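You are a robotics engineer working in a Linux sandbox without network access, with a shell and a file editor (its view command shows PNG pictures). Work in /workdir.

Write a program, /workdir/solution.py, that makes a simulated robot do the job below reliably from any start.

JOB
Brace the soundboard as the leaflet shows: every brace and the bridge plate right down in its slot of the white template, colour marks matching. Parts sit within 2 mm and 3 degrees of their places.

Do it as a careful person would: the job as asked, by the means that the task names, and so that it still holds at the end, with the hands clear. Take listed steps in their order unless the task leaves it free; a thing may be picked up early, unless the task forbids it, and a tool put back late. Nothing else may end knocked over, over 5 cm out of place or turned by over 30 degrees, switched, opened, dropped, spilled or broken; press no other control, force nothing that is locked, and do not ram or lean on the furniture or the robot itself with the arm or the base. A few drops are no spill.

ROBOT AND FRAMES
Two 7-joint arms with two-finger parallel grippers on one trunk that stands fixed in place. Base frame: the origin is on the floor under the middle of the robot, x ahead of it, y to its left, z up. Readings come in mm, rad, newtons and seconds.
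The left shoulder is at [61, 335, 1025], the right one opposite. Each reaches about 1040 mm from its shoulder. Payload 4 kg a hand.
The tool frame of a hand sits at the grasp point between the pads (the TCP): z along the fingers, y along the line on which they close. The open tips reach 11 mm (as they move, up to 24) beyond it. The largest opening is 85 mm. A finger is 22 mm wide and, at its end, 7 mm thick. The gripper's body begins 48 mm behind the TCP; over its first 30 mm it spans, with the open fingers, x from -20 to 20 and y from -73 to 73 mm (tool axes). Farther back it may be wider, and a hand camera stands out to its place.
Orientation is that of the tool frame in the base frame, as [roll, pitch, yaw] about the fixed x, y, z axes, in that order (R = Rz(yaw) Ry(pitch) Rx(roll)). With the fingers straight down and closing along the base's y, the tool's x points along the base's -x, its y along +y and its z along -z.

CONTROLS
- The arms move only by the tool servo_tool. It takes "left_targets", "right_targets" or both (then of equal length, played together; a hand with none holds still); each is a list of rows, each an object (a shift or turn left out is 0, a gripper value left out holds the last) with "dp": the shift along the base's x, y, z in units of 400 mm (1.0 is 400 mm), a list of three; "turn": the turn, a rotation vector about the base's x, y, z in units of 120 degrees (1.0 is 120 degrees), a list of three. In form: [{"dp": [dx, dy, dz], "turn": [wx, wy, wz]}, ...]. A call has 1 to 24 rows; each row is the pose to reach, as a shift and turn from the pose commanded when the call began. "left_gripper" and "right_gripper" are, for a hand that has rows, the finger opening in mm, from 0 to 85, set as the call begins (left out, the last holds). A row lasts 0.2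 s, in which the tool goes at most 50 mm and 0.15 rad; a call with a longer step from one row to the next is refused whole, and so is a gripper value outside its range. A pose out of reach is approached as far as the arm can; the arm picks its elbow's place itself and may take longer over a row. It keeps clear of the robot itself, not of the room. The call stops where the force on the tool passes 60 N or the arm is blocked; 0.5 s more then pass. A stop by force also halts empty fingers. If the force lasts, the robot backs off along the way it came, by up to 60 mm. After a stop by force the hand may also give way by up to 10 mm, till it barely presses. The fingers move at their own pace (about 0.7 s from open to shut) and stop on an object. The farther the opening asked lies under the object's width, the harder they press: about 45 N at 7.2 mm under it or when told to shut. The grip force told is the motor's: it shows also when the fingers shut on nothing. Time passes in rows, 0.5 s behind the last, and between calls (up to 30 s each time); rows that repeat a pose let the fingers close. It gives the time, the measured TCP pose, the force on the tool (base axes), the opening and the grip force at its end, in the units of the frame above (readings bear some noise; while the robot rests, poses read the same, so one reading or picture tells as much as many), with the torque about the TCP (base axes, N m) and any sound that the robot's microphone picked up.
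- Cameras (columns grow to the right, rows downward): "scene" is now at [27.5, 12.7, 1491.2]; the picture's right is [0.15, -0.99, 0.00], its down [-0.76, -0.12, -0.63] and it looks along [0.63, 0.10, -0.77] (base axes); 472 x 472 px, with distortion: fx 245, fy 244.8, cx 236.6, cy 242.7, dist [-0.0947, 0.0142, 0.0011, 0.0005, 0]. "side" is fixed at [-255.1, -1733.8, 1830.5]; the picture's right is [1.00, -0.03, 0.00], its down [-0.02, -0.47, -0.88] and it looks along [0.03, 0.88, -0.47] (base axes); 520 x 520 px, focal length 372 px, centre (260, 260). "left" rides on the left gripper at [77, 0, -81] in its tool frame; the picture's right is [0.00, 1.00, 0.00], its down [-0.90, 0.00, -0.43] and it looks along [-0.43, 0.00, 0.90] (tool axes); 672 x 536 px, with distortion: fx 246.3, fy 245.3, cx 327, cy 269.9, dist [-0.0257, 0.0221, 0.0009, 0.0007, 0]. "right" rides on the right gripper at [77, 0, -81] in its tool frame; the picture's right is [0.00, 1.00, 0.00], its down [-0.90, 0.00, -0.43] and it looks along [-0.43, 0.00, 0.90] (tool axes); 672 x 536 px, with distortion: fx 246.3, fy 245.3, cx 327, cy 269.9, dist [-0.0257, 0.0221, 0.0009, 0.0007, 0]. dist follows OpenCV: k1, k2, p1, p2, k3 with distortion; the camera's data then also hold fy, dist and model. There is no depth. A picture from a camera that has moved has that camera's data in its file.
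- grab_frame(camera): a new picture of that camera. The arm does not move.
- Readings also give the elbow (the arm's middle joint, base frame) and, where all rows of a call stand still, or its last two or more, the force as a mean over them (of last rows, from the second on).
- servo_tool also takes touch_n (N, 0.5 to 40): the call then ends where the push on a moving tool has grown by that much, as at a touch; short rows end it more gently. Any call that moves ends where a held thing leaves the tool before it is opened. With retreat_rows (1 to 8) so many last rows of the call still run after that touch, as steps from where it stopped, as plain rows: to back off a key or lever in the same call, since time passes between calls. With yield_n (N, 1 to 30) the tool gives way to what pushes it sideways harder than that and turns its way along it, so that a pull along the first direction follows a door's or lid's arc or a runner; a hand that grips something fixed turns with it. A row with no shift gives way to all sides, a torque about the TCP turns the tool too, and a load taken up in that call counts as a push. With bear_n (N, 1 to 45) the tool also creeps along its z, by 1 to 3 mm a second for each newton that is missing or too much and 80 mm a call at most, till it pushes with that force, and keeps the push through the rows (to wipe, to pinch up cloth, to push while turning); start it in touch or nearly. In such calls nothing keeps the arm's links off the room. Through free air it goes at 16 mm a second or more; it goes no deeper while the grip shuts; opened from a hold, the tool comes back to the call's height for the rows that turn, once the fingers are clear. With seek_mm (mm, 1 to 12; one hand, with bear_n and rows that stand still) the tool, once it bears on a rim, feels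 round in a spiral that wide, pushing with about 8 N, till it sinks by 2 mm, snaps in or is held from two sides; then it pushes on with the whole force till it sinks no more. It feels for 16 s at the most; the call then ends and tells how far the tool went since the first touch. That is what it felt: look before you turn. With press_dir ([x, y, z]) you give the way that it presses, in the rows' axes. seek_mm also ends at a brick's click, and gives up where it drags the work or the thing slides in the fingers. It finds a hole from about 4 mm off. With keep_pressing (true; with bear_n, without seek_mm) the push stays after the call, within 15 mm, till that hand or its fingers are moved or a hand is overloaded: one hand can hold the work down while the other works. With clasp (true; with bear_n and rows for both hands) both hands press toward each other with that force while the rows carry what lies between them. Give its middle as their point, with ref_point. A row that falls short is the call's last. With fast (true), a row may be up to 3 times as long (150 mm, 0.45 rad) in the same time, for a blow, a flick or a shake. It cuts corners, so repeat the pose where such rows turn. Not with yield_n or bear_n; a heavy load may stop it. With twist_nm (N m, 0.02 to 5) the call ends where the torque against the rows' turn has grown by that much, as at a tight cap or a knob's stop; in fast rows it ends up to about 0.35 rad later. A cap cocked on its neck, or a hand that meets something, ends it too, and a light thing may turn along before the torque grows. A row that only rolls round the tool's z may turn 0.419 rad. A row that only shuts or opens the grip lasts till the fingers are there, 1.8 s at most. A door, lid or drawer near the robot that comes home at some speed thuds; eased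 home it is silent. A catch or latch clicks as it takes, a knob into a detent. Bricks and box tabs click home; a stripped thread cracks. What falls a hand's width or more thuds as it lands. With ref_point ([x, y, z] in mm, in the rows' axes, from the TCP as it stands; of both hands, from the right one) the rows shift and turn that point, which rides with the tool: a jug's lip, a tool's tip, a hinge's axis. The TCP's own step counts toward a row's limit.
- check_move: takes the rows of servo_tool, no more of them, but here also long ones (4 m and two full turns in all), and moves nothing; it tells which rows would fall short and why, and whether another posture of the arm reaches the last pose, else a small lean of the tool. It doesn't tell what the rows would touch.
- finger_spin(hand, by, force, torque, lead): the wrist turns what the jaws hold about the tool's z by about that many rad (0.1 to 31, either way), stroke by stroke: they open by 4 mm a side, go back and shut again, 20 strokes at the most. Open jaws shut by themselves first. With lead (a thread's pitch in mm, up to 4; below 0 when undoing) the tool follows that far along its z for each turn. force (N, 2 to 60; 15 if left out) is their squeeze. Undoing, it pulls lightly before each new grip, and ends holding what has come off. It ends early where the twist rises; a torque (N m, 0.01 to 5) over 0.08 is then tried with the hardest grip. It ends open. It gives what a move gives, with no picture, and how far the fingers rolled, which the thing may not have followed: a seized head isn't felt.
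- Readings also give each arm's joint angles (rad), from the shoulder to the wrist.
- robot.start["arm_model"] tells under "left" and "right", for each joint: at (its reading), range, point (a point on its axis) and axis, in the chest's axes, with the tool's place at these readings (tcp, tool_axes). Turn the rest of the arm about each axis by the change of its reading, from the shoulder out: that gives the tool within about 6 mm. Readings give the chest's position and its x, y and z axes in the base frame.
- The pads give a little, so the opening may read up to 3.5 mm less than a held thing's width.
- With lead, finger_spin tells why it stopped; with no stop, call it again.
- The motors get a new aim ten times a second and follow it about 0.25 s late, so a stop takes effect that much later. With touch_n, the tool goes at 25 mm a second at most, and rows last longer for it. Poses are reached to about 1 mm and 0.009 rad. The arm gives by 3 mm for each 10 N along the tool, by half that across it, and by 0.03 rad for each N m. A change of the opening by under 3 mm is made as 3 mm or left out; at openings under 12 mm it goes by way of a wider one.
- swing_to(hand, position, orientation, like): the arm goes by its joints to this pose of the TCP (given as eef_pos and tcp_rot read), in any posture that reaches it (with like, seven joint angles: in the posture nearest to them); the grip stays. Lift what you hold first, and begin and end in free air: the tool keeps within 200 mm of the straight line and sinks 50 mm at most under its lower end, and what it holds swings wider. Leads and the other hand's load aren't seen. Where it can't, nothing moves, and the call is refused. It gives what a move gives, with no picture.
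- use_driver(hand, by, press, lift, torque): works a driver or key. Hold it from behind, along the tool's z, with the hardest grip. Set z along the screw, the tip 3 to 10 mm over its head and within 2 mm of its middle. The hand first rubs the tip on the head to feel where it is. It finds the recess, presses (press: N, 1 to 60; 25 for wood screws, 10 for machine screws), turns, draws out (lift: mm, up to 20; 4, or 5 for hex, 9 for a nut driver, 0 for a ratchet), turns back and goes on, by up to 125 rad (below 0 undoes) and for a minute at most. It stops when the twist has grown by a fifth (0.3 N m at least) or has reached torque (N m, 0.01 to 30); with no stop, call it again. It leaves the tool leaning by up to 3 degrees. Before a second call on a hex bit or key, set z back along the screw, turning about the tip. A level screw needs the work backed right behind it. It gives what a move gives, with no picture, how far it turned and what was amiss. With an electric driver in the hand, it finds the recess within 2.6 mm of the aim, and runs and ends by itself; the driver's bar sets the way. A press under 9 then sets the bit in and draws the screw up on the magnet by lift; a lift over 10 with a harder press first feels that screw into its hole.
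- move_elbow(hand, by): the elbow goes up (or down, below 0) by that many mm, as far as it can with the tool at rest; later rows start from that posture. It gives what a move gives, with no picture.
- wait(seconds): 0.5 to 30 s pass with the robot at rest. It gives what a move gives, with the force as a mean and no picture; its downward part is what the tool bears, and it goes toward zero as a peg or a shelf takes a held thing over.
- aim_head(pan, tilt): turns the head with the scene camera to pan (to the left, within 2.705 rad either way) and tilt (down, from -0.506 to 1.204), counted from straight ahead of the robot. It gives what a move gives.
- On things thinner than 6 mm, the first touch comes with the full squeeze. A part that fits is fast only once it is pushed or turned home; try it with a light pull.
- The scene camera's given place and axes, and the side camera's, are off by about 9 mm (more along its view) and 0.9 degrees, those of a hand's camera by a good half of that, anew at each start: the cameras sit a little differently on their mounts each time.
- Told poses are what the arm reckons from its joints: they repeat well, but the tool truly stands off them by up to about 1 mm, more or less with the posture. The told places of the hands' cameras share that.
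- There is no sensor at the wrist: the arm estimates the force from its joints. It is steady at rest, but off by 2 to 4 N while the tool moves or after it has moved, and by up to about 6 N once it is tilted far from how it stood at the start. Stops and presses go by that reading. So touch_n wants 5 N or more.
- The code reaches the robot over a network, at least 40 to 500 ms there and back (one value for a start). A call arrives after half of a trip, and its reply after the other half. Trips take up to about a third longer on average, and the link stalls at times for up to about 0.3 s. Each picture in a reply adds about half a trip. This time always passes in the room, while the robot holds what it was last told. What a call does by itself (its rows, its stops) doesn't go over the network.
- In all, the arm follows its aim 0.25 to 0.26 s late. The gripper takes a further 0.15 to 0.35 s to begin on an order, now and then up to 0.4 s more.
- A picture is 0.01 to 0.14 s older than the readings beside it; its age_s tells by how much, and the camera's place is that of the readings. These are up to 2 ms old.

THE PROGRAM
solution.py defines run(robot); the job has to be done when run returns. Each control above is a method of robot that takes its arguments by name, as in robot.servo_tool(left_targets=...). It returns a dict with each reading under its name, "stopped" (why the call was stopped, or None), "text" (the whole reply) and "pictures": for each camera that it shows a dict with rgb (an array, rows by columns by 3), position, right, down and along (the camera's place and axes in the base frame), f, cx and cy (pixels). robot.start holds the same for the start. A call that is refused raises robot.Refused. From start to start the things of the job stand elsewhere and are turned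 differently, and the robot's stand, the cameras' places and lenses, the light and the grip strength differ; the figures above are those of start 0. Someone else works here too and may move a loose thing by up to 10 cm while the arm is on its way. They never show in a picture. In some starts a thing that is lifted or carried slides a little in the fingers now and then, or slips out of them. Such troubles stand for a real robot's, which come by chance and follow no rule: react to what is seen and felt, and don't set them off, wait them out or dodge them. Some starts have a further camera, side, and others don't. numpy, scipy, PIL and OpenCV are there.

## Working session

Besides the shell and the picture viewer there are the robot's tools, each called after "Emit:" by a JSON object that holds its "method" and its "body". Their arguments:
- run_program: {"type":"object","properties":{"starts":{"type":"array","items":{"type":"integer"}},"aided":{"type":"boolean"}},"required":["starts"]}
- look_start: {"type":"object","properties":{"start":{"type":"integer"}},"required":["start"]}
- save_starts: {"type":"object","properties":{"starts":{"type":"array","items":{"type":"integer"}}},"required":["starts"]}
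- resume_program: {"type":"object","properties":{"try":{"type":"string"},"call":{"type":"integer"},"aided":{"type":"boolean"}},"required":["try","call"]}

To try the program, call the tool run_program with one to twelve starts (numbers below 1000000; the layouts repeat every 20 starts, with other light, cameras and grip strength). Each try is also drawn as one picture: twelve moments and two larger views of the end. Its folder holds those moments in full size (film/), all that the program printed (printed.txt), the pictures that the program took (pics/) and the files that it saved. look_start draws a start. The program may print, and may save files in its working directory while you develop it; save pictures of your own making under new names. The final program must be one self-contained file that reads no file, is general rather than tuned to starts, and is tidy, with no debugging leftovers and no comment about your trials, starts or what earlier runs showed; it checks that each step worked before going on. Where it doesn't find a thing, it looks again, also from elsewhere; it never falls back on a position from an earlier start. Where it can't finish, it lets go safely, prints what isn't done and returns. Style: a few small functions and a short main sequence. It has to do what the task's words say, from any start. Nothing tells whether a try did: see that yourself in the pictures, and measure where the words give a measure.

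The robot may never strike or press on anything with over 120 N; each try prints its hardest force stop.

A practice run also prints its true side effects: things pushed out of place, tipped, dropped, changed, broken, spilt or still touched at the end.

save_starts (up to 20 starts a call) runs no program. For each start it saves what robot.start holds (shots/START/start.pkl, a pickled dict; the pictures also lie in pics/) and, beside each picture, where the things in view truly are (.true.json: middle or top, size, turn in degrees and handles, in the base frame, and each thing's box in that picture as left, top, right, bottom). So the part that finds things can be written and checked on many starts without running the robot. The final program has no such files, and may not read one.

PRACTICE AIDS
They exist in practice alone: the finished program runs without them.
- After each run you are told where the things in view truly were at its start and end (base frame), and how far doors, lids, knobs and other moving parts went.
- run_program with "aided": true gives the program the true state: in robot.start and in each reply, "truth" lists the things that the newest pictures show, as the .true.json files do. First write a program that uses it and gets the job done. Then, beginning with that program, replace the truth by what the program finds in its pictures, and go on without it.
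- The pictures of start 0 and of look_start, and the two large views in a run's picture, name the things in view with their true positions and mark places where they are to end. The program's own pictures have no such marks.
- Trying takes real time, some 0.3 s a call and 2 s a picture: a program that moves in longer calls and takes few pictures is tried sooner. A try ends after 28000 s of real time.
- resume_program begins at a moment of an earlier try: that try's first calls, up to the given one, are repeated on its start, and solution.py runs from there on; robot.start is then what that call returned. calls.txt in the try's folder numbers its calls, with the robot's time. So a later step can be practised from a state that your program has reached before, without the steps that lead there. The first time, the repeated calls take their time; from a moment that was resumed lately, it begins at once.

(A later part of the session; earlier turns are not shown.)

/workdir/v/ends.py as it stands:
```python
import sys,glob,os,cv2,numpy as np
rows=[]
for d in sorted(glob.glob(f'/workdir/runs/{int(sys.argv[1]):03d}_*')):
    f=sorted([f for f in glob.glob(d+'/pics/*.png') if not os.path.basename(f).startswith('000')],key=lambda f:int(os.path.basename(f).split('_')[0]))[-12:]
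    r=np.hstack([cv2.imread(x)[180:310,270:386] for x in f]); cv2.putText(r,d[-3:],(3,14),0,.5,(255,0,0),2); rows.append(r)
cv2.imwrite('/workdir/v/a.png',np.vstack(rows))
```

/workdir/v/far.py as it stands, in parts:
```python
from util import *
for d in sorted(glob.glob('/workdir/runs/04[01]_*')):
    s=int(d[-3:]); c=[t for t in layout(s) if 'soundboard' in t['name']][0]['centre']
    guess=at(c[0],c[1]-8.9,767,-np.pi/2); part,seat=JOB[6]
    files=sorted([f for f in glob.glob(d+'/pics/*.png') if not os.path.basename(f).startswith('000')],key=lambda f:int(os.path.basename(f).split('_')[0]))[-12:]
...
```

Emit:
{"method": "run_program", "body": {"starts": [1300,2401,3502,4603,5704,6805,7906,8007,9108,10209,11310,12411]}}

```text
start 1300: the program ran to its end; ended at 1020 s after 659 calls; force stops 0; side effects: none; picture: runs/042_start1300/film.png
truly, at the start (base frame, mm): red-marked cross brace middle [627.0, 373.0, 747.0], turned 0.0 degrees; blue-marked cross brace middle [607.0, -165.0, 747.0], turned 7.0 degrees; thick upper brace middle [586.0, -222.0, 748.0], turned -4.0 degrees; long tone bar middle [533.0, 412.0, 747.0], turned 11.0 degrees; short tone bar middle [543.0, 461.0, 747.0], turned 10.0 degrees; short brace middle [815.0, 364.0, 745.0], turned 34.0 degrees; short brace middle [711.0, 473.0, 745.0], turned 16.0 degrees; short brace middle [668.0, 554.0, 745.0], turned 118.0 degrees; short brace middle [459.0, -300.0, 745.0], turned -19.0 degrees; short brace middle [662.0, -282.0, 745.0], turned 177.0 degrees; short brace middle [565.0, -323.0, 745.0], turned -21.0 degrees; rosewood bridge plate middle [735.0, -265.0, 759.0], turned -5.0 degrees; spruce soundboard middle [602.0, 91.0, 754.0], turned -90.0 degrees
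truly, at the end (base frame, mm): red-marked cross brace middle [580.0, 103.0, 770.0], turned -43.0 degrees; blue-marked cross brace middle [624.0, 103.0, 770.0], turned -137.0 degrees; thick upper brace middle [603.0, -58.0, 771.0], turned 0.0 degrees; long tone bar middle [616.0, 193.0, 769.0], turned -164.0 degrees; short tone bar middle [574.0, 227.0, 769.0], turned 24.0 degrees; short brace middle [496.0, 129.0, 768.0], turned -133.0 degrees; short brace middle [672.0, 95.0, 768.0], turned -47.0 degrees; short brace middle [652.0, -21.0, 768.0], turned -112.0 degrees; short brace middle [531.0, 95.0, 768.0], turned 47.0 degrees; short brace middle [553.0, -20.0, 768.0], turned 113.0 degrees; rosewood bridge plate middle [602.0, 136.0, 764.0], turned -90.0 degrees; wing nut middle [607.0, 722.0, 759.0], turned -48.0 degrees; wing nut middle [652.0, 722.0, 759.0], turned -48.0 degrees; wing nut middle [607.0, 780.0, 759.0], turned -70.0 degrees; blue fret eraser middle [697.0, -630.0, 752.0], turned -97.0 degrees; wing nut middle [652.0, 780.0, 759.0], turned -70.0 degrees
Trouble: the right arm stopped: stopped in row 15 (right hand): the held thing left the tool; the commanded pose is now the measured one.
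Trouble: the blue cross brace is no longer where it was seen.

start 2401: the program ran to its end; ended at 1041 s after 601 calls; force stops 0; side effects: none; picture: runs/042_start2401/film.png
truly, at the start (base frame, mm): red-marked cross brace middle [487.0, 330.0, 747.0], turned 4.0 degrees; blue-marked cross brace middle [444.0, -172.0, 747.0], turned -7.0 degrees; thick upper brace middle [397.0, -218.0, 748.0], turned 1.0 degrees; long tone bar middle [405.0, 384.0, 747.0], turned 10.0 degrees; short tone bar middle [356.0, 471.0, 747.0], turned -34.0 degrees; short brace middle [588.0, 389.0, 745.0], turned -128.0 degrees; short brace middle [541.0, 439.0, 745.0], turned 20.0 degrees; short brace middle [475.0, 445.0, 745.0], turned 48.0 degrees; short brace middle [389.0, -252.0, 745.0], turned -18.0 degrees; short brace middle [379.0, -324.0, 745.0], turned -20.0 degrees; short brace middle [505.0, -303.0, 745.0], turned 21.0 degrees; rosewood bridge plate middle [626.0, -267.0, 759.0], turned -2.0 degrees; spruce soundboard middle [452.0, 91.0, 754.0], turned -90.0 degrees; leaflet middle [749.0, 82.0, 873.0], turned -89.0 degrees; wing nut middle [457.0, 722.0, 759.0], turned -48.0 degrees; wing nut middle [502.0, 722.0, 759.0], turned -48.0 degrees
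truly, at the end (base frame, mm): red-marked cross brace middle [430.0, 102.0, 770.0], turned -43.0 degrees; blue-marked cross brace middle [474.0, 102.0, 770.0], turned -137.0 degrees; thick upper brace middle [452.0, -58.0, 771.0], turned 180.0 degrees; long tone bar middle [466.0, 193.0, 769.0], turned -164.0 degrees; short tone bar middle [424.0, 227.0, 769.0], turned 24.0 degrees; short brace middle [345.0, 130.0, 768.0], turned 47.0 degrees; short brace middle [523.0, 95.0, 768.0], turned -47.0 degrees; short brace middle [559.0, 129.0, 768.0], turned 133.0 degrees; short brace middle [402.0, -20.0, 768.0], turned -68.0 degrees; short brace middle [501.0, -20.0, 768.0], turned -113.0 degrees; short brace middle [381.0, 94.0, 768.0], turned -133.0 degrees; rosewood bridge plate middle [452.0, 137.0, 764.0], turned -90.0 degrees; wing nut middle [457.0, 722.0, 759.0], turned -48.0 degrees; blue fret eraser middle [547.0, -630.0, 752.0], turned -97.0 degrees; wing nut middle [502.0, 722.0, 759.0], turned -48.0 degrees; brass slide middle [567.0, -715.0, 769.0], turned -90.0 degrees

start 3502: the program ran to its end; ended at 873 s after 575 calls; force stops 0; side effects: none; picture: runs/042_start3502/film.png
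truly, at the start (base frame, mm): red-marked cross brace middle [513.0, 217.0, 747.0], turned -1.0 degrees; blue-marked cross brace middle [562.0, -313.0, 747.0], turned -8.0 degrees; thick upper brace middle [438.0, -371.0, 748.0], turned -9.0 degrees; long tone bar middle [526.0, 176.0, 747.0], turned 4.0 degrees; short tone bar middle [500.0, 253.0, 747.0], turned -4.0 degrees; short brace middle [520.0, 291.0, 745.0], turned 18.0 degrees; short brace middle [698.0, 243.0, 745.0], turned -19.0 degrees; short brace middle [579.0, 347.0, 745.0], turned 17.0 degrees; short brace middle [508.0, -474.0, 745.0], turned -17.0 degrees; short brace middle [333.0, -431.0, 745.0], turned -9.0 degrees; short brace middle [524.0, -415.0, 745.0], turned -15.0 degrees; rosewood bridge plate middle [637.0, -429.0, 759.0], turned 17.0 degrees; spruce soundboard middle [502.0, -59.0, 754.0], turned -90.0 degrees; bridge plate rest middle [637.0, -429.0, 748.0], turned -73.0 degrees; leaflet middle [851.0, -179.0, 873.0], turned -97.0 degrees
truly, at the end (base frame, mm): red-marked cross brace middle [480.0, -48.0, 770.0], turned -43.0 degrees; blue-marked cross brace middle [524.0, -47.0, 770.0], turned -137.0 degrees; thick upper brace middle [502.0, -208.0, 771.0], turned 0.0 degrees; long tone bar middle [517.0, 43.0, 769.0], turned -164.0 degrees; short tone bar middle [474.0, 77.0, 769.0], turned 23.0 degrees; short brace middle [609.0, -21.0, 768.0], turned -47.0 degrees; short brace middle [396.0, -21.0, 768.0], turned -133.0 degrees; short brace middle [431.0, -55.0, 768.0], turned -133.0 degrees; short brace middle [573.0, -55.0, 768.0], turned 133.0 degrees; short brace middle [551.0, -170.0, 768.0], turned -113.0 degrees; short brace middle [453.0, -170.0, 768.0],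 turned -67.0 degrees; rosewood bridge plate middle [502.0, -13.0, 764.0], turned -90.0 degrees; wing nut middle [507.0, 572.0, 759.0], turned -48.0 degrees; wing nut middle [507.0, 630.0, 759.0], turned -70.0 degrees; wing nut middle [552.0, 572.0, 759.0], turned -48.0 degrees; wing nut middle [507.0, 688.0, 759.0], turned -55.0 degrees

start 4603: the program ran to its end; ended at 1016 s after 604 calls; force stops 0; side effects: none; picture: runs/042_start4603/film.png
truly, at the start (base frame, mm): red-marked cross brace middle [411.0, 359.0, 747.0], turned 3.0 degrees; blue-marked cross brace middle [429.0, -166.0, 747.0], turned -4.0 degrees; thick upper brace middle [424.0, -222.0, 748.0], turned -8.0 degrees; long tone bar middle [661.0, 476.0, 747.0], turned -161.0 degrees; short tone bar middle [335.0, 460.0, 747.0], turned 111.0 degrees; short brace middle [631.0, 330.0, 745.0], turned -1.0 degrees; short brace middle [413.0, 472.0, 745.0], turned -28.0 degrees; short brace middle [594.0, 408.0, 745.0], turned -26.0 degrees; short brace middle [422.0, -319.0, 745.0], turned 2.0 degrees; short brace middle [323.0, -301.0, 745.0], turned 141.0 degrees; short brace middle [523.0, -303.0, 745.0], turned 6.0 degrees; rosewood bridge plate middle [691.0, -257.0, 759.0], turned 36.0 degrees; spruce soundboard middle [452.0, 91.0, 754.0], turned -90.0 degrees; wing nut middle [502.0, 722.0, 759.0], turned -48.0 degrees; wing nut middle [457.0, 722.0, 759.0], turned -48.0 degrees; brass locating pin middle [550.0, 752.0, 766.0], turned -90.0 degrees
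truly, at the end (base frame, mm): red-marked cross brace middle [431.0, 103.0, 770.0], turned -43.0 degrees; blue-marked cross brace middle [475.0, 103.0, 770.0], turned -137.0 degrees; thick upper brace middle [452.0, -58.0, 771.0], turned 0.0 degrees; long tone bar middle [466.0, 193.0, 769.0], turned -164.0 degrees; short tone bar middle [425.0, 227.0, 769.0], turned -156.0 degrees; short brace middle [345.0, 129.0, 768.0], turned -133.0 degrees; short brace middle [558.0, 129.0, 768.0], turned -47.0 degrees; short brace middle [381.0, 95.0, 768.0], turned -133.0 degrees; short brace middle [523.0, 95.0, 768.0], turned 133.0 degrees; short brace middle [502.0, -20.0, 768.0], turned -113.0 degrees; short brace middle [402.0, -20.0, 768.0], turned -67.0 degrees; rosewood bridge plate middle [452.0, 136.0, 764.0], turned -89.0 degrees; blue fret eraser middle [547.0, -630.0, 752.0], turned -97.0 degrees; wing nut middle [457.0, 722.0, 759.0], turned -48.0 degrees; wing nut middle [502.0, 722.0, 759.0], turned -48.0 degrees; brass slide middle [567.0, -715.0, 769.0], turned -90.0 degrees
Trouble: the short tone bar is no longer where it was seen.

start 5704: the program ran to its end; ended at 964 s after 578 calls; force stops 0; side effects: none; picture: runs/042_start5704/film.png
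truly, at the start (base frame, mm): red-marked cross brace middle [569.0, 303.0, 747.0], turned -5.0 degrees; blue-marked cross brace middle [600.0, -191.0, 747.0], turned 0.0 degrees; thick upper brace middle [556.0, -255.0, 748.0], turned -12.0 degrees; long tone bar middle [508.0, 392.0, 747.0], turned -146.0 degrees; short tone bar middle [496.0, 480.0, 747.0], turned -166.0 degrees; short brace middle [795.0, 310.0, 745.0], turned 12.0 degrees; short brace middle [687.0, 383.0, 745.0], turned -101.0 degrees; short brace middle [810.0, 397.0, 745.0], turned 56.0 degrees; short brace middle [588.0, -367.0, 745.0], turned -10.0 degrees; short brace middle [464.0, -321.0, 745.0], turned -120.0 degrees; short brace middle [620.0, -319.0, 745.0], turned 37.0 degrees; rosewood bridge plate middle [719.0, -306.0, 759.0], turned 5.0 degrees; spruce soundboard middle [602.0, 41.0, 754.0], turned -90.0 degrees
truly, at the end (base frame, mm): red-marked cross brace middle [580.0, 52.0, 770.0], turned -43.0 degrees; blue-marked cross brace middle [624.0, 52.0, 770.0], turned -137.0 degrees; thick upper brace middle [602.0, -108.0, 771.0], turned 0.0 degrees; long tone bar middle [617.0, 143.0, 769.0], turned 16.0 degrees; short tone bar middle [574.0, 177.0, 769.0], turned 24.0 degrees; short brace middle [672.0, 45.0, 768.0], turned -48.0 degrees; short brace middle [709.0, 79.0, 768.0], turned 133.0 degrees; short brace middle [495.0, 79.0, 768.0], turned -133.0 degrees; short brace middle [552.0, -70.0, 768.0], turned -67.0 degrees; short brace middle [652.0, -70.0, 768.0], turned -113.0 degrees; short brace middle [531.0, 44.0, 768.0], turned -133.0 degrees; rosewood bridge plate middle [601.0, 87.0, 764.0], turned -90.0 degrees; wing nut middle [607.0, 672.0, 759.0],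 turned -48.0 degrees; wing nut middle [607.0, 730.0, 759.0], turned -70.0 degrees; wing nut middle [652.0, 672.0, 759.0], turned -48.0 degrees; wing nut middle [652.0, 730.0, 759.0], turned -70.0 degrees

start 6805: the program ran to its end; ended at 902 s after 577 calls; force stops 0; side effects: none; picture: runs/042_start6805/film.png
truly, at the start (base frame, mm): red-marked cross brace middle [452.0, 368.0, 747.0], turned -2.0 degrees; blue-marked cross brace middle [417.0, -153.0, 747.0], turned 2.0 degrees; thick upper brace middle [357.0, -206.0, 748.0], turned 12.0 degrees; long tone bar middle [436.0, 545.0, 747.0], turned 161.0 degrees; short tone bar middle [322.0, 484.0, 747.0], turned 81.0 degrees; short brace middle [584.0, 434.0, 745.0], turned -21.0 degrees; short brace middle [481.0, 442.0, 745.0], turned -66.0 degrees; short brace middle [568.0, 495.0, 745.0], turned -3.0 degrees; short brace middle [356.0, -313.0, 745.0], turned -30.0 degrees; short brace middle [329.0, -254.0, 745.0], turned -178.0 degrees; short brace middle [510.0, -241.0, 745.0], turned 5.0 degrees; rosewood bridge plate middle [597.0, -293.0, 759.0], turned 5.0 degrees; wing nut middle [457.0, 722.0, 759.0], turned -48.0 degrees; wing nut middle [502.0, 722.0, 759.0], turned -48.0 degrees; wing nut middle [457.0, 780.0, 759.0], turned -70.0 degrees; brass locating pin middle [550.0, 752.0, 766.0], turned -90.0 degrees
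truly, at the end (base frame, mm): red-marked cross brace middle [430.0, 102.0, 770.0], turned -43.0 degrees; blue-marked cross brace middle [474.0, 103.0, 770.0], turned -137.0 degrees; thick upper brace middle [452.0, -58.0, 771.0], turned 0.0 degrees; long tone bar middle [467.0, 192.0, 769.0], turned 16.0 degrees; short tone bar middle [424.0, 226.0, 769.0], turned -156.0 degrees; short brace middle [345.0, 128.0, 768.0], turned -133.0 degrees; short brace middle [559.0, 129.0, 768.0], turned -47.0 degrees; short brace middle [523.0, 95.0, 768.0], turned -47.0 degrees; short brace middle [402.0, -21.0, 768.0], turned -67.0 degrees; short brace middle [501.0, -21.0, 768.0], turned -113.0 degrees; short brace middle [381.0, 94.0, 768.0], turned -133.0 degrees; rosewood bridge plate middle [453.0, 136.0, 764.0], turned -90.0 degrees; blue fret eraser middle [547.0, -630.0, 752.0], turned -97.0 degrees; wing nut middle [457.0, 722.0, 759.0], turned -48.0 degrees; wing nut middle [502.0, 722.0, 759.0], turned -48.0 degrees; brass slide middle [567.0, -715.0, 769.0], turned -90.0 degrees

start 7906: the program ran to its end; ended at 1043 s after 664 calls; force stops 0; side effects: none; picture: runs/042_start7906/film.png
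truly, at the start (base frame, mm): red-marked cross brace middle [583.0, 299.0, 747.0], turned 6.0 degrees; blue-marked cross brace middle [592.0, -199.0, 747.0], turned 4.0 degrees; thick upper brace middle [536.0, -282.0, 748.0], turned 2.0 degrees; long tone bar middle [527.0, 402.0, 747.0], turned -177.0 degrees; short tone bar middle [591.0, 491.0, 747.0], turned -123.0 degrees; short brace middle [671.0, 348.0, 745.0], turned -1.0 degrees; short brace middle [820.0, 376.0, 745.0], turned 41.0 degrees; short brace middle [731.0, 429.0, 745.0], turned -138.0 degrees; short brace middle [511.0, -349.0, 745.0], turned -37.0 degrees; short brace middle [470.0, -391.0, 745.0], turned -10.0 degrees; short brace middle [605.0, -367.0, 745.0], turned 19.0 degrees; rosewood bridge plate middle [714.0, -309.0, 759.0], turned 30.0 degrees; spruce soundboard middle [602.0, 41.0, 754.0], turned -90.0 degrees; wing nut middle [607.0, 672.0, 759.0], turned -48.0 degrees; wing nut middle [652.0, 672.0, 759.0], turned -48.0 degrees; bridge plate rest middle [714.0, -309.0, 748.0], turned -60.0 degrees
truly, at the end (base frame, mm): red-marked cross brace middle [580.0, 52.0, 770.0], turned -43.0 degrees; blue-marked cross brace middle [624.0, 52.0, 770.0], turned -137.0 degrees; thick upper brace middle [602.0, -108.0, 771.0], turned 180.0 degrees; long tone bar middle [617.0, 143.0, 769.0], turned -164.0 degrees; short tone bar middle [574.0, 177.0, 769.0], turned -156.0 degrees; short brace middle [709.0, 78.0, 768.0], turned -47.0 degrees; short brace middle [495.0, 79.0, 768.0], turned -133.0 degrees; short brace middle [531.0, 44.0, 768.0], turned 47.0 degrees; short brace middle [552.0, -70.0, 768.0], turned -67.0 degrees; short brace middle [651.0, -70.0, 768.0], turned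 67.0 degrees; short brace middle [673.0, 45.0, 768.0], turned -47.0 degrees; rosewood bridge plate middle [603.0, 86.0, 764.0], turned -90.0 degrees; wing nut middle [607.0, 672.0, 759.0], turned -48.0 degrees; wing nut middle [607.0, 730.0, 759.0], turned -70.0 degrees; wing nut middle [652.0, 672.0, 759.0], turned -48.0 degrees; wing nut middle [652.0, 730.0, 759.0], turned -70.0 degrees
Trouble: the red cross brace is no longer where it was seen.
Trouble: the left arm stopped: stopped in row 4 (left hand): the held thing left the tool; the commanded pose is now the measured one.

start 8007: the program ran to its end; ended at 921 s after 626 calls; force stops 0; side effects: none; picture: runs/042_start8007/film.png
truly, at the start (base frame, mm): red-marked cross brace middle [569.0, 243.0, 747.0], turned 4.0 degrees; blue-marked cross brace middle [612.0, -254.0, 747.0], turned 3.0 degrees; thick upper brace middle [462.0, -313.0, 748.0], turned 2.0 degrees; long tone bar middle [511.0, 390.0, 747.0], turned 168.0 degrees; short tone bar middle [515.0, 330.0, 747.0], turned 161.0 degrees; short brace middle [623.0, 289.0, 745.0], turned 24.0 degrees; short brace middle [738.0, 350.0, 745.0], turned 15.0 degrees; short brace middle [674.0, 342.0, 745.0], turned -78.0 degrees; short brace middle [507.0, -356.0, 745.0], turned -12.0 degrees; short brace middle [398.0, -358.0, 745.0], turned -51.0 degrees; short brace middle [671.0, -377.0, 745.0], turned 1.0 degrees; rosewood bridge plate middle [770.0, -368.0, 759.0], turned -7.0 degrees; spruce soundboard middle [552.0, -9.0, 754.0], turned -90.0 degrees; wing nut middle [557.0, 622.0, 759.0], turned -48.0 degrees
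truly, at the end (base frame, mm): red-marked cross brace middle [530.0, 2.0, 770.0], turned -43.0 degrees; blue-marked cross brace middle [574.0, 3.0, 770.0], turned -137.0 degrees; thick upper brace middle [552.0, -158.0, 771.0], turned 180.0 degrees; long tone bar middle [567.0, 92.0, 769.0], turned 16.0 degrees; short tone bar middle [524.0, 126.0, 769.0], turned 23.0 degrees; short brace middle [481.0, -5.0, 768.0], turned -133.0 degrees; short brace middle [503.0, -120.0, 768.0], turned -67.0 degrees; short brace middle [446.0, 29.0, 768.0], turned -133.0 degrees; short brace middle [623.0, -5.0, 768.0], turned -47.0 degrees; short brace middle [602.0, -120.0, 768.0], turned -113.0 degrees; short brace middle [659.0, 29.0, 768.0], turned -47.0 degrees; rosewood bridge plate middle [552.0, 36.0, 764.0], turned -90.0 degrees; wing nut middle [557.0, 622.0, 759.0], turned -48.0 degrees; wing nut middle [557.0, 680.0, 759.0], turned -70.0 degrees; wing nut middle [602.0, 622.0, 759.0], turned -48.0 degrees; wing nut middle [602.0, 680.0, 759.0], turned -70.0 degrees
Trouble: the right arm stopped: stopped in row 4 (right hand): the held thing left the tool; the commanded pose is now the measured one.

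start 9108: the program ran to its end; ended at 789 s after 590 calls; force stops 0; side effects: none; picture: runs/042_start9108/film.png
truly, at the start (base frame, mm): red-marked cross brace middle [519.0, 224.0, 747.0], turned 2.0 degrees; blue-marked cross brace middle [543.0, -257.0, 747.0], turned 2.0 degrees; thick upper brace middle [482.0, -325.0, 748.0], turned -3.0 degrees; long tone bar middle [759.0, 299.0, 747.0], turned -85.0 degrees; short tone bar middle [423.0, 367.0, 747.0], turned -18.0 degrees; short brace middle [514.0, 326.0, 745.0], turned -84.0 degrees; short brace middle [667.0, 309.0, 745.0], turned -10.0 degrees; short brace middle [676.0, 371.0, 745.0], turned -121.0 degrees; short brace middle [451.0, -287.0, 745.0], turned -3.0 degrees; short brace middle [439.0, -411.0, 745.0], turned 168.0 degrees; short brace middle [611.0, -300.0, 745.0], turned 15.0 degrees; rosewood bridge plate middle [707.0, -361.0, 759.0], turned -16.0 degrees; spruce soundboard middle [552.0, -9.0, 754.0], turned -90.0 degrees
truly, at the end (base frame, mm): red-marked cross brace middle [530.0, 2.0, 770.0], turned -43.0 degrees; blue-marked cross brace middle [574.0, 3.0, 770.0], turned -137.0 degrees; thick upper brace middle [552.0, -158.0, 771.0], turned 180.0 degrees; long tone bar middle [567.0, 93.0, 769.0], turned 16.0 degrees; short tone bar middle [524.0, 127.0, 769.0], turned 24.0 degrees; short brace middle [659.0, 30.0, 768.0], turned -47.0 degrees; short brace middle [481.0, -5.0, 768.0], turned -133.0 degrees; short brace middle [445.0, 30.0, 768.0], turned 47.0 degrees; short brace middle [623.0, -4.0, 768.0], turned -47.0 degrees; short brace middle [601.0, -120.0, 768.0], turned -113.0 degrees; short brace middle [502.0, -120.0, 768.0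], turned -67.0 degrees; rosewood bridge plate middle [552.0, 36.0, 764.0], turned -90.0 degrees; wing nut middle [557.0, 622.0, 759.0], turned -48.0 degrees; wing nut middle [557.0, 680.0, 759.0], turned -70.0 degrees; wing nut middle [602.0, 622.0, 759.0], turned -48.0 degrees; wing nut middle [602.0, 680.0, 759.0], turned -70.0 degrees

start 10209: the program ran to its end; ended at 766 s after 590 calls; force stops 0; side effects: none; picture: runs/042_start10209/film.png
truly, at the start (base frame, mm): red-marked cross brace middle [465.0, 296.0, 747.0], turned 2.0 degrees; blue-marked cross brace middle [532.0, -212.0, 747.0], turned -174.0 degrees; thick upper brace middle [474.0, -269.0, 748.0], turned -4.0 degrees; long tone bar middle [691.0, 292.0, 747.0], turned -95.0 degrees; short tone bar middle [512.0, 343.0, 747.0], turned -14.0 degrees; short brace middle [621.0, 340.0, 745.0], turned 176.0 degrees; short brace middle [522.0, 396.0, 745.0], turned 1.0 degrees; short brace middle [608.0, 425.0, 745.0], turned -151.0 degrees; short brace middle [503.0, -376.0, 745.0], turned -21.0 degrees; short brace middle [349.0, -344.0, 745.0], turned -104.0 degrees; short brace middle [566.0, -317.0, 745.0], turned 7.0 degrees; rosewood bridge plate middle [643.0, -325.0, 759.0], turned -1.0 degrees; spruce soundboard middle [502.0, 41.0, 754.0], turned -90.0 degrees; wing nut middle [507.0, 672.0, 759.0], turned -48.0 degrees; wing nut middle [552.0, 672.0, 759.0], turned -48.0 degrees; brass locating pin middle [600.0, 702.0, 766.0], turned -90.0 degrees
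truly, at the end (base frame, mm): red-marked cross brace middle [480.0, 53.0, 770.0], turned -43.0 degrees; blue-marked cross brace middle [524.0, 52.0, 770.0], turned -137.0 degrees; thick upper brace middle [502.0, -108.0, 771.0], turned 0.0 degrees; long tone bar middle [517.0, 142.0, 769.0], turned -165.0 degrees; short tone bar middle [474.0, 177.0, 769.0], turned 24.0 degrees; short brace middle [394.0, 79.0, 768.0], turned 47.0 degrees; short brace middle [431.0, 45.0, 768.0], turned 47.0 degrees; short brace middle [573.0, 45.0, 768.0], turned -48.0 degrees; short brace middle [452.0, -70.0, 768.0], turned -67.0 degrees; rosewood bridge plate middle [502.0, 86.0, 764.0], turned -90.0 degrees; wing nut middle [507.0, 672.0, 759.0], turned -48.0 degrees; wing nut middle [552.0, 672.0, 759.0], turned -48.0 degrees; wing nut middle [507.0, 730.0, 759.0], turned -70.0 degrees; wing nut middle [552.0, 730.0, 759.0], turned -70.0 degrees; blue fret eraser middle [597.0, -680.0, 752.0], turned -97.0 degrees; wing nut board middle [552.0, 730.0, 750.0], turned -90.0 degrees

start 11310: the program ran to its end; ended at 867 s after 594 calls; force stops 0; side effects: none; picture: runs/042_start11310/film.png
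truly, at the start (base frame, mm): red-marked cross brace middle [708.0, 355.0, 747.0], turned -2.0 degrees; blue-marked cross brace middle [595.0, -142.0, 747.0], turned -1.0 degrees; thick upper brace middle [539.0, -223.0, 748.0], turned -1.0 degrees; long tone bar middle [539.0, 539.0, 747.0], turned -59.0 degrees; short tone bar middle [526.0, 423.0, 747.0], turned -10.0 degrees; short brace middle [638.0, 454.0, 745.0], turned -2.0 degrees; short brace middle [691.0, 472.0, 745.0], turned 90.0 degrees; short brace middle [726.0, 397.0, 745.0], turned 29.0 degrees; short brace middle [482.0, -268.0, 745.0], turned -3.0 degrees; short brace middle [443.0, -311.0, 745.0], turned 159.0 degrees; short brace middle [481.0, -180.0, 745.0], turned -21.0 degrees; rosewood bridge plate middle [840.0, -249.0, 759.0], turned -29.0 degrees; spruce soundboard middle [602.0, 91.0, 754.0], turned -90.0 degrees
truly, at the end (base frame, mm): red-marked cross brace middle [580.0, 102.0, 770.0], turned -43.0 degrees; blue-marked cross brace middle [623.0, 102.0, 770.0], turned -137.0 degrees; thick upper brace middle [602.0, -58.0, 771.0], turned 0.0 degrees; long tone bar middle [616.0, 192.0, 769.0], turned 16.0 degrees; short tone bar middle [574.0, 226.0, 769.0], turned 24.0 degrees; short brace middle [709.0, 129.0, 768.0], turned 133.0 degrees; short brace middle [672.0, 95.0, 768.0], turned 133.0 degrees; short brace middle [495.0, 128.0, 768.0], turned -133.0 degrees; short brace middle [553.0, -20.0, 768.0], turned -66.0 degrees; short brace middle [651.0, -21.0, 768.0], turned 68.0 degrees; short brace middle [531.0, 94.0, 768.0], turned 47.0 degrees; rosewood bridge plate middle [601.0, 136.0, 764.0], turned -90.0 degrees; wing nut middle [607.0, 722.0, 759.0], turned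 -48.0 degrees; wing nut middle [652.0, 722.0, 759.0], turned -48.0 degrees; wing nut middle [607.0, 780.0, 759.0], turned -70.0 degrees; blue fret eraser middle [697.0, -630.0, 752.0], turned -97.0 degrees

start 12411: the program ran to its end; ended at 942 s after 709 calls; force stops 0; side effects: none; picture: runs/042_start12411/film.png
truly, at the start (base frame, mm): red-marked cross brace middle [535.0, 371.0, 747.0], turned -1.0 degrees; blue-marked cross brace middle [546.0, -166.0, 747.0], turned -3.0 degrees; thick upper brace middle [572.0, -223.0, 748.0], turned -8.0 degrees; long tone bar middle [497.0, 417.0, 747.0], turned 1.0 degrees; short tone bar middle [461.0, 473.0, 747.0], turned 157.0 degrees; short brace middle [640.0, 342.0, 745.0], turned -3.0 degrees; short brace middle [661.0, 407.0, 745.0], turned -4.0 degrees; short brace middle [653.0, 481.0, 745.0], turned -62.0 degrees; short brace middle [489.0, -310.0, 745.0], turned -5.0 degrees; short brace middle [401.0, -288.0, 745.0], turned 175.0 degrees; short brace middle [602.0, -299.0, 745.0], turned 30.0 degrees; rosewood bridge plate middle [794.0, -217.0, 759.0], turned -36.0 degrees; spruce soundboard middle [552.0, 91.0, 754.0], turned -90.0 degrees; leaflet middle [837.0, 121.0, 873.0], turned -89.0 degrees; bridge plate rest middle [794.0, -217.0, 748.0], turned -126.0 degrees
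truly, at the end (base frame, mm): red-marked cross brace middle [530.0, 103.0, 770.0], turned -43.0 degrees; blue-marked cross brace middle [574.0, 103.0, 770.0], turned -137.0 degrees; thick upper brace middle [553.0, -57.0, 771.0], turned 0.0 degrees; long tone bar middle [567.0, 192.0, 769.0], turned -165.0 degrees; short tone bar middle [524.0, 227.0, 769.0], turned 24.0 degrees; short brace middle [445.0, 129.0, 768.0], turned -133.0 degrees; short brace middle [659.0, 128.0, 768.0], turned -47.0 degrees; short brace middle [481.0, 95.0, 768.0], turned 47.0 degrees; short brace middle [622.0, 95.0, 768.0], turned -47.0 degrees; short brace middle [602.0, -20.0, 768.0], turned -112.0 degrees; short brace middle [502.0, -21.0, 768.0], turned 113.0 degrees; rosewood bridge plate middle [551.0, 137.0, 764.0], turned -90.0 degrees; wing nut middle [557.0, 722.0, 759.0], turned -48.0 degrees; wing nut middle [602.0, 722.0, 759.0], turned -48.0 degrees; blue fret eraser middle [647.0, -630.0, 752.0], turned -97.0 degrees; wing nut middle [557.0, 780.0, 759.0], turned -70.0 degrees
Trouble: the short brace is no longer where it was seen.
Trouble: the left arm stopped: stopped in row 4 (left hand): the held thing left the tool; the commanded pose is now the measured one.
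Trouble: the left arm stopped: stopped in row 1 (left hand): the held thing left the tool; the commanded pose is now the measured one.
```

```bash
cd /workdir && python v/ends.py 42 && cd v && sed -i "s/04\[01\]_\*/042_*/; s/s=int(d\[-3:\])/s=int(d.split('start')[-1])/; s/part,seat=JOB\[6\]/part,seat=JOB[int(sys.argv[1])]/" far.py && python far.py 6 | grep -E "1300|10209|2401" && python far.py 8 | grep -E "1300|10209|2401"; cd ..; cat runs/04[012]_*/printed.txt | sed 's/.*held thing left.*/slip/; s/.*no longer where.*/moved/' | sort | uniq -c; grep -l "held thing left" runs/04[012]_*/printed.txt | wc -l; grep -l "no longer" runs/04[012]_*/printed.txt | wc -l; cmp solution.py runs/042_start1300/solution.py && echo same
```

```text
board 0.83 10209 off 1.8 0.1 mm, 0.6 deg, edges 1.00, upright True
board 0.86 1300 off 1.6 0.5 mm, 0.4 deg, edges 1.00, upright True
board 0.86 2401 off 1.9 -0.2 mm, -0.0 deg, edges 1.00, upright True
board 0.98 10209 off 1.3 -0.1 mm, 0.4 deg, edges 1.00, upright True
board 0.99 1300 off 2.1 -0.0 mm, 0.1 deg, edges 1.00, upright True
board 0.98 2401 off 1.7 -0.2 mm, -0.2 deg, edges 1.00, upright True
      9 moved
     12 slip
11
9
same
```

View /workdir/v/a.png

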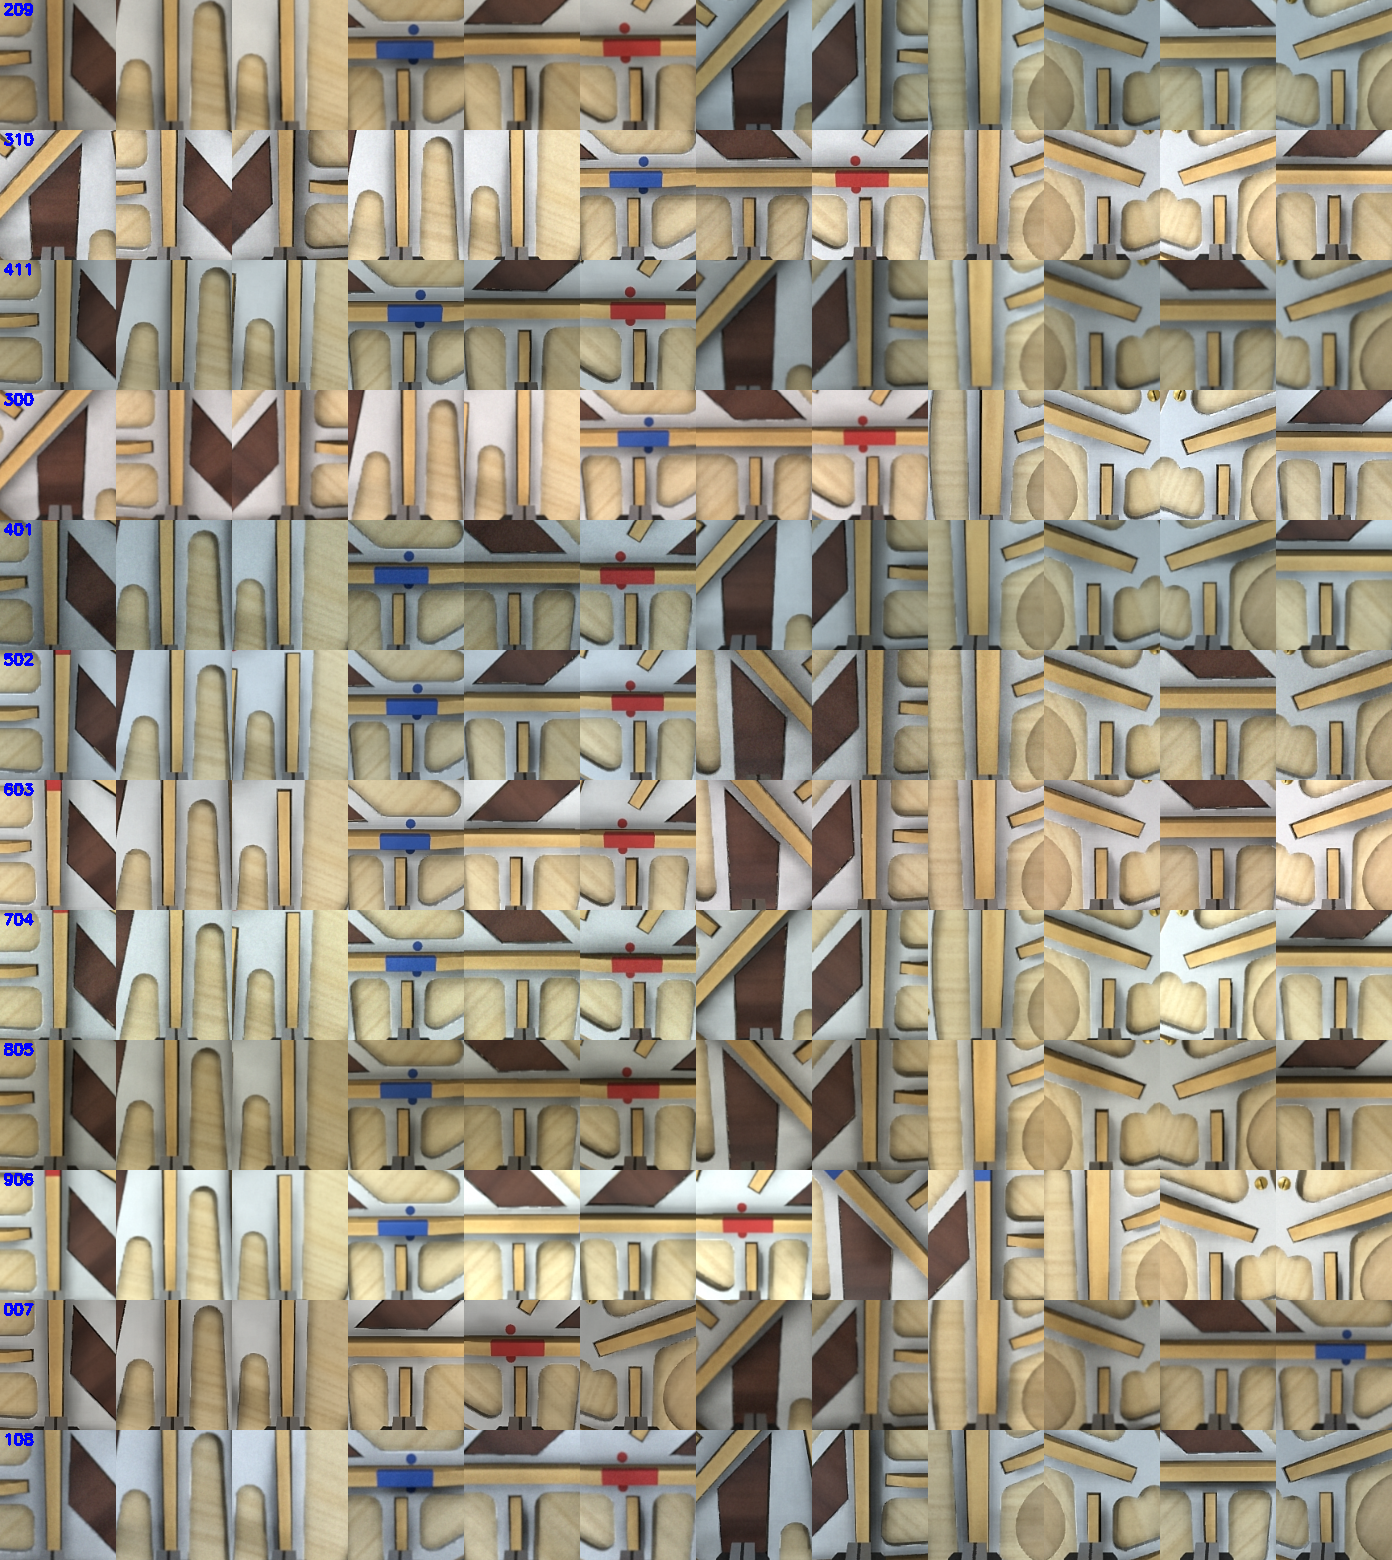

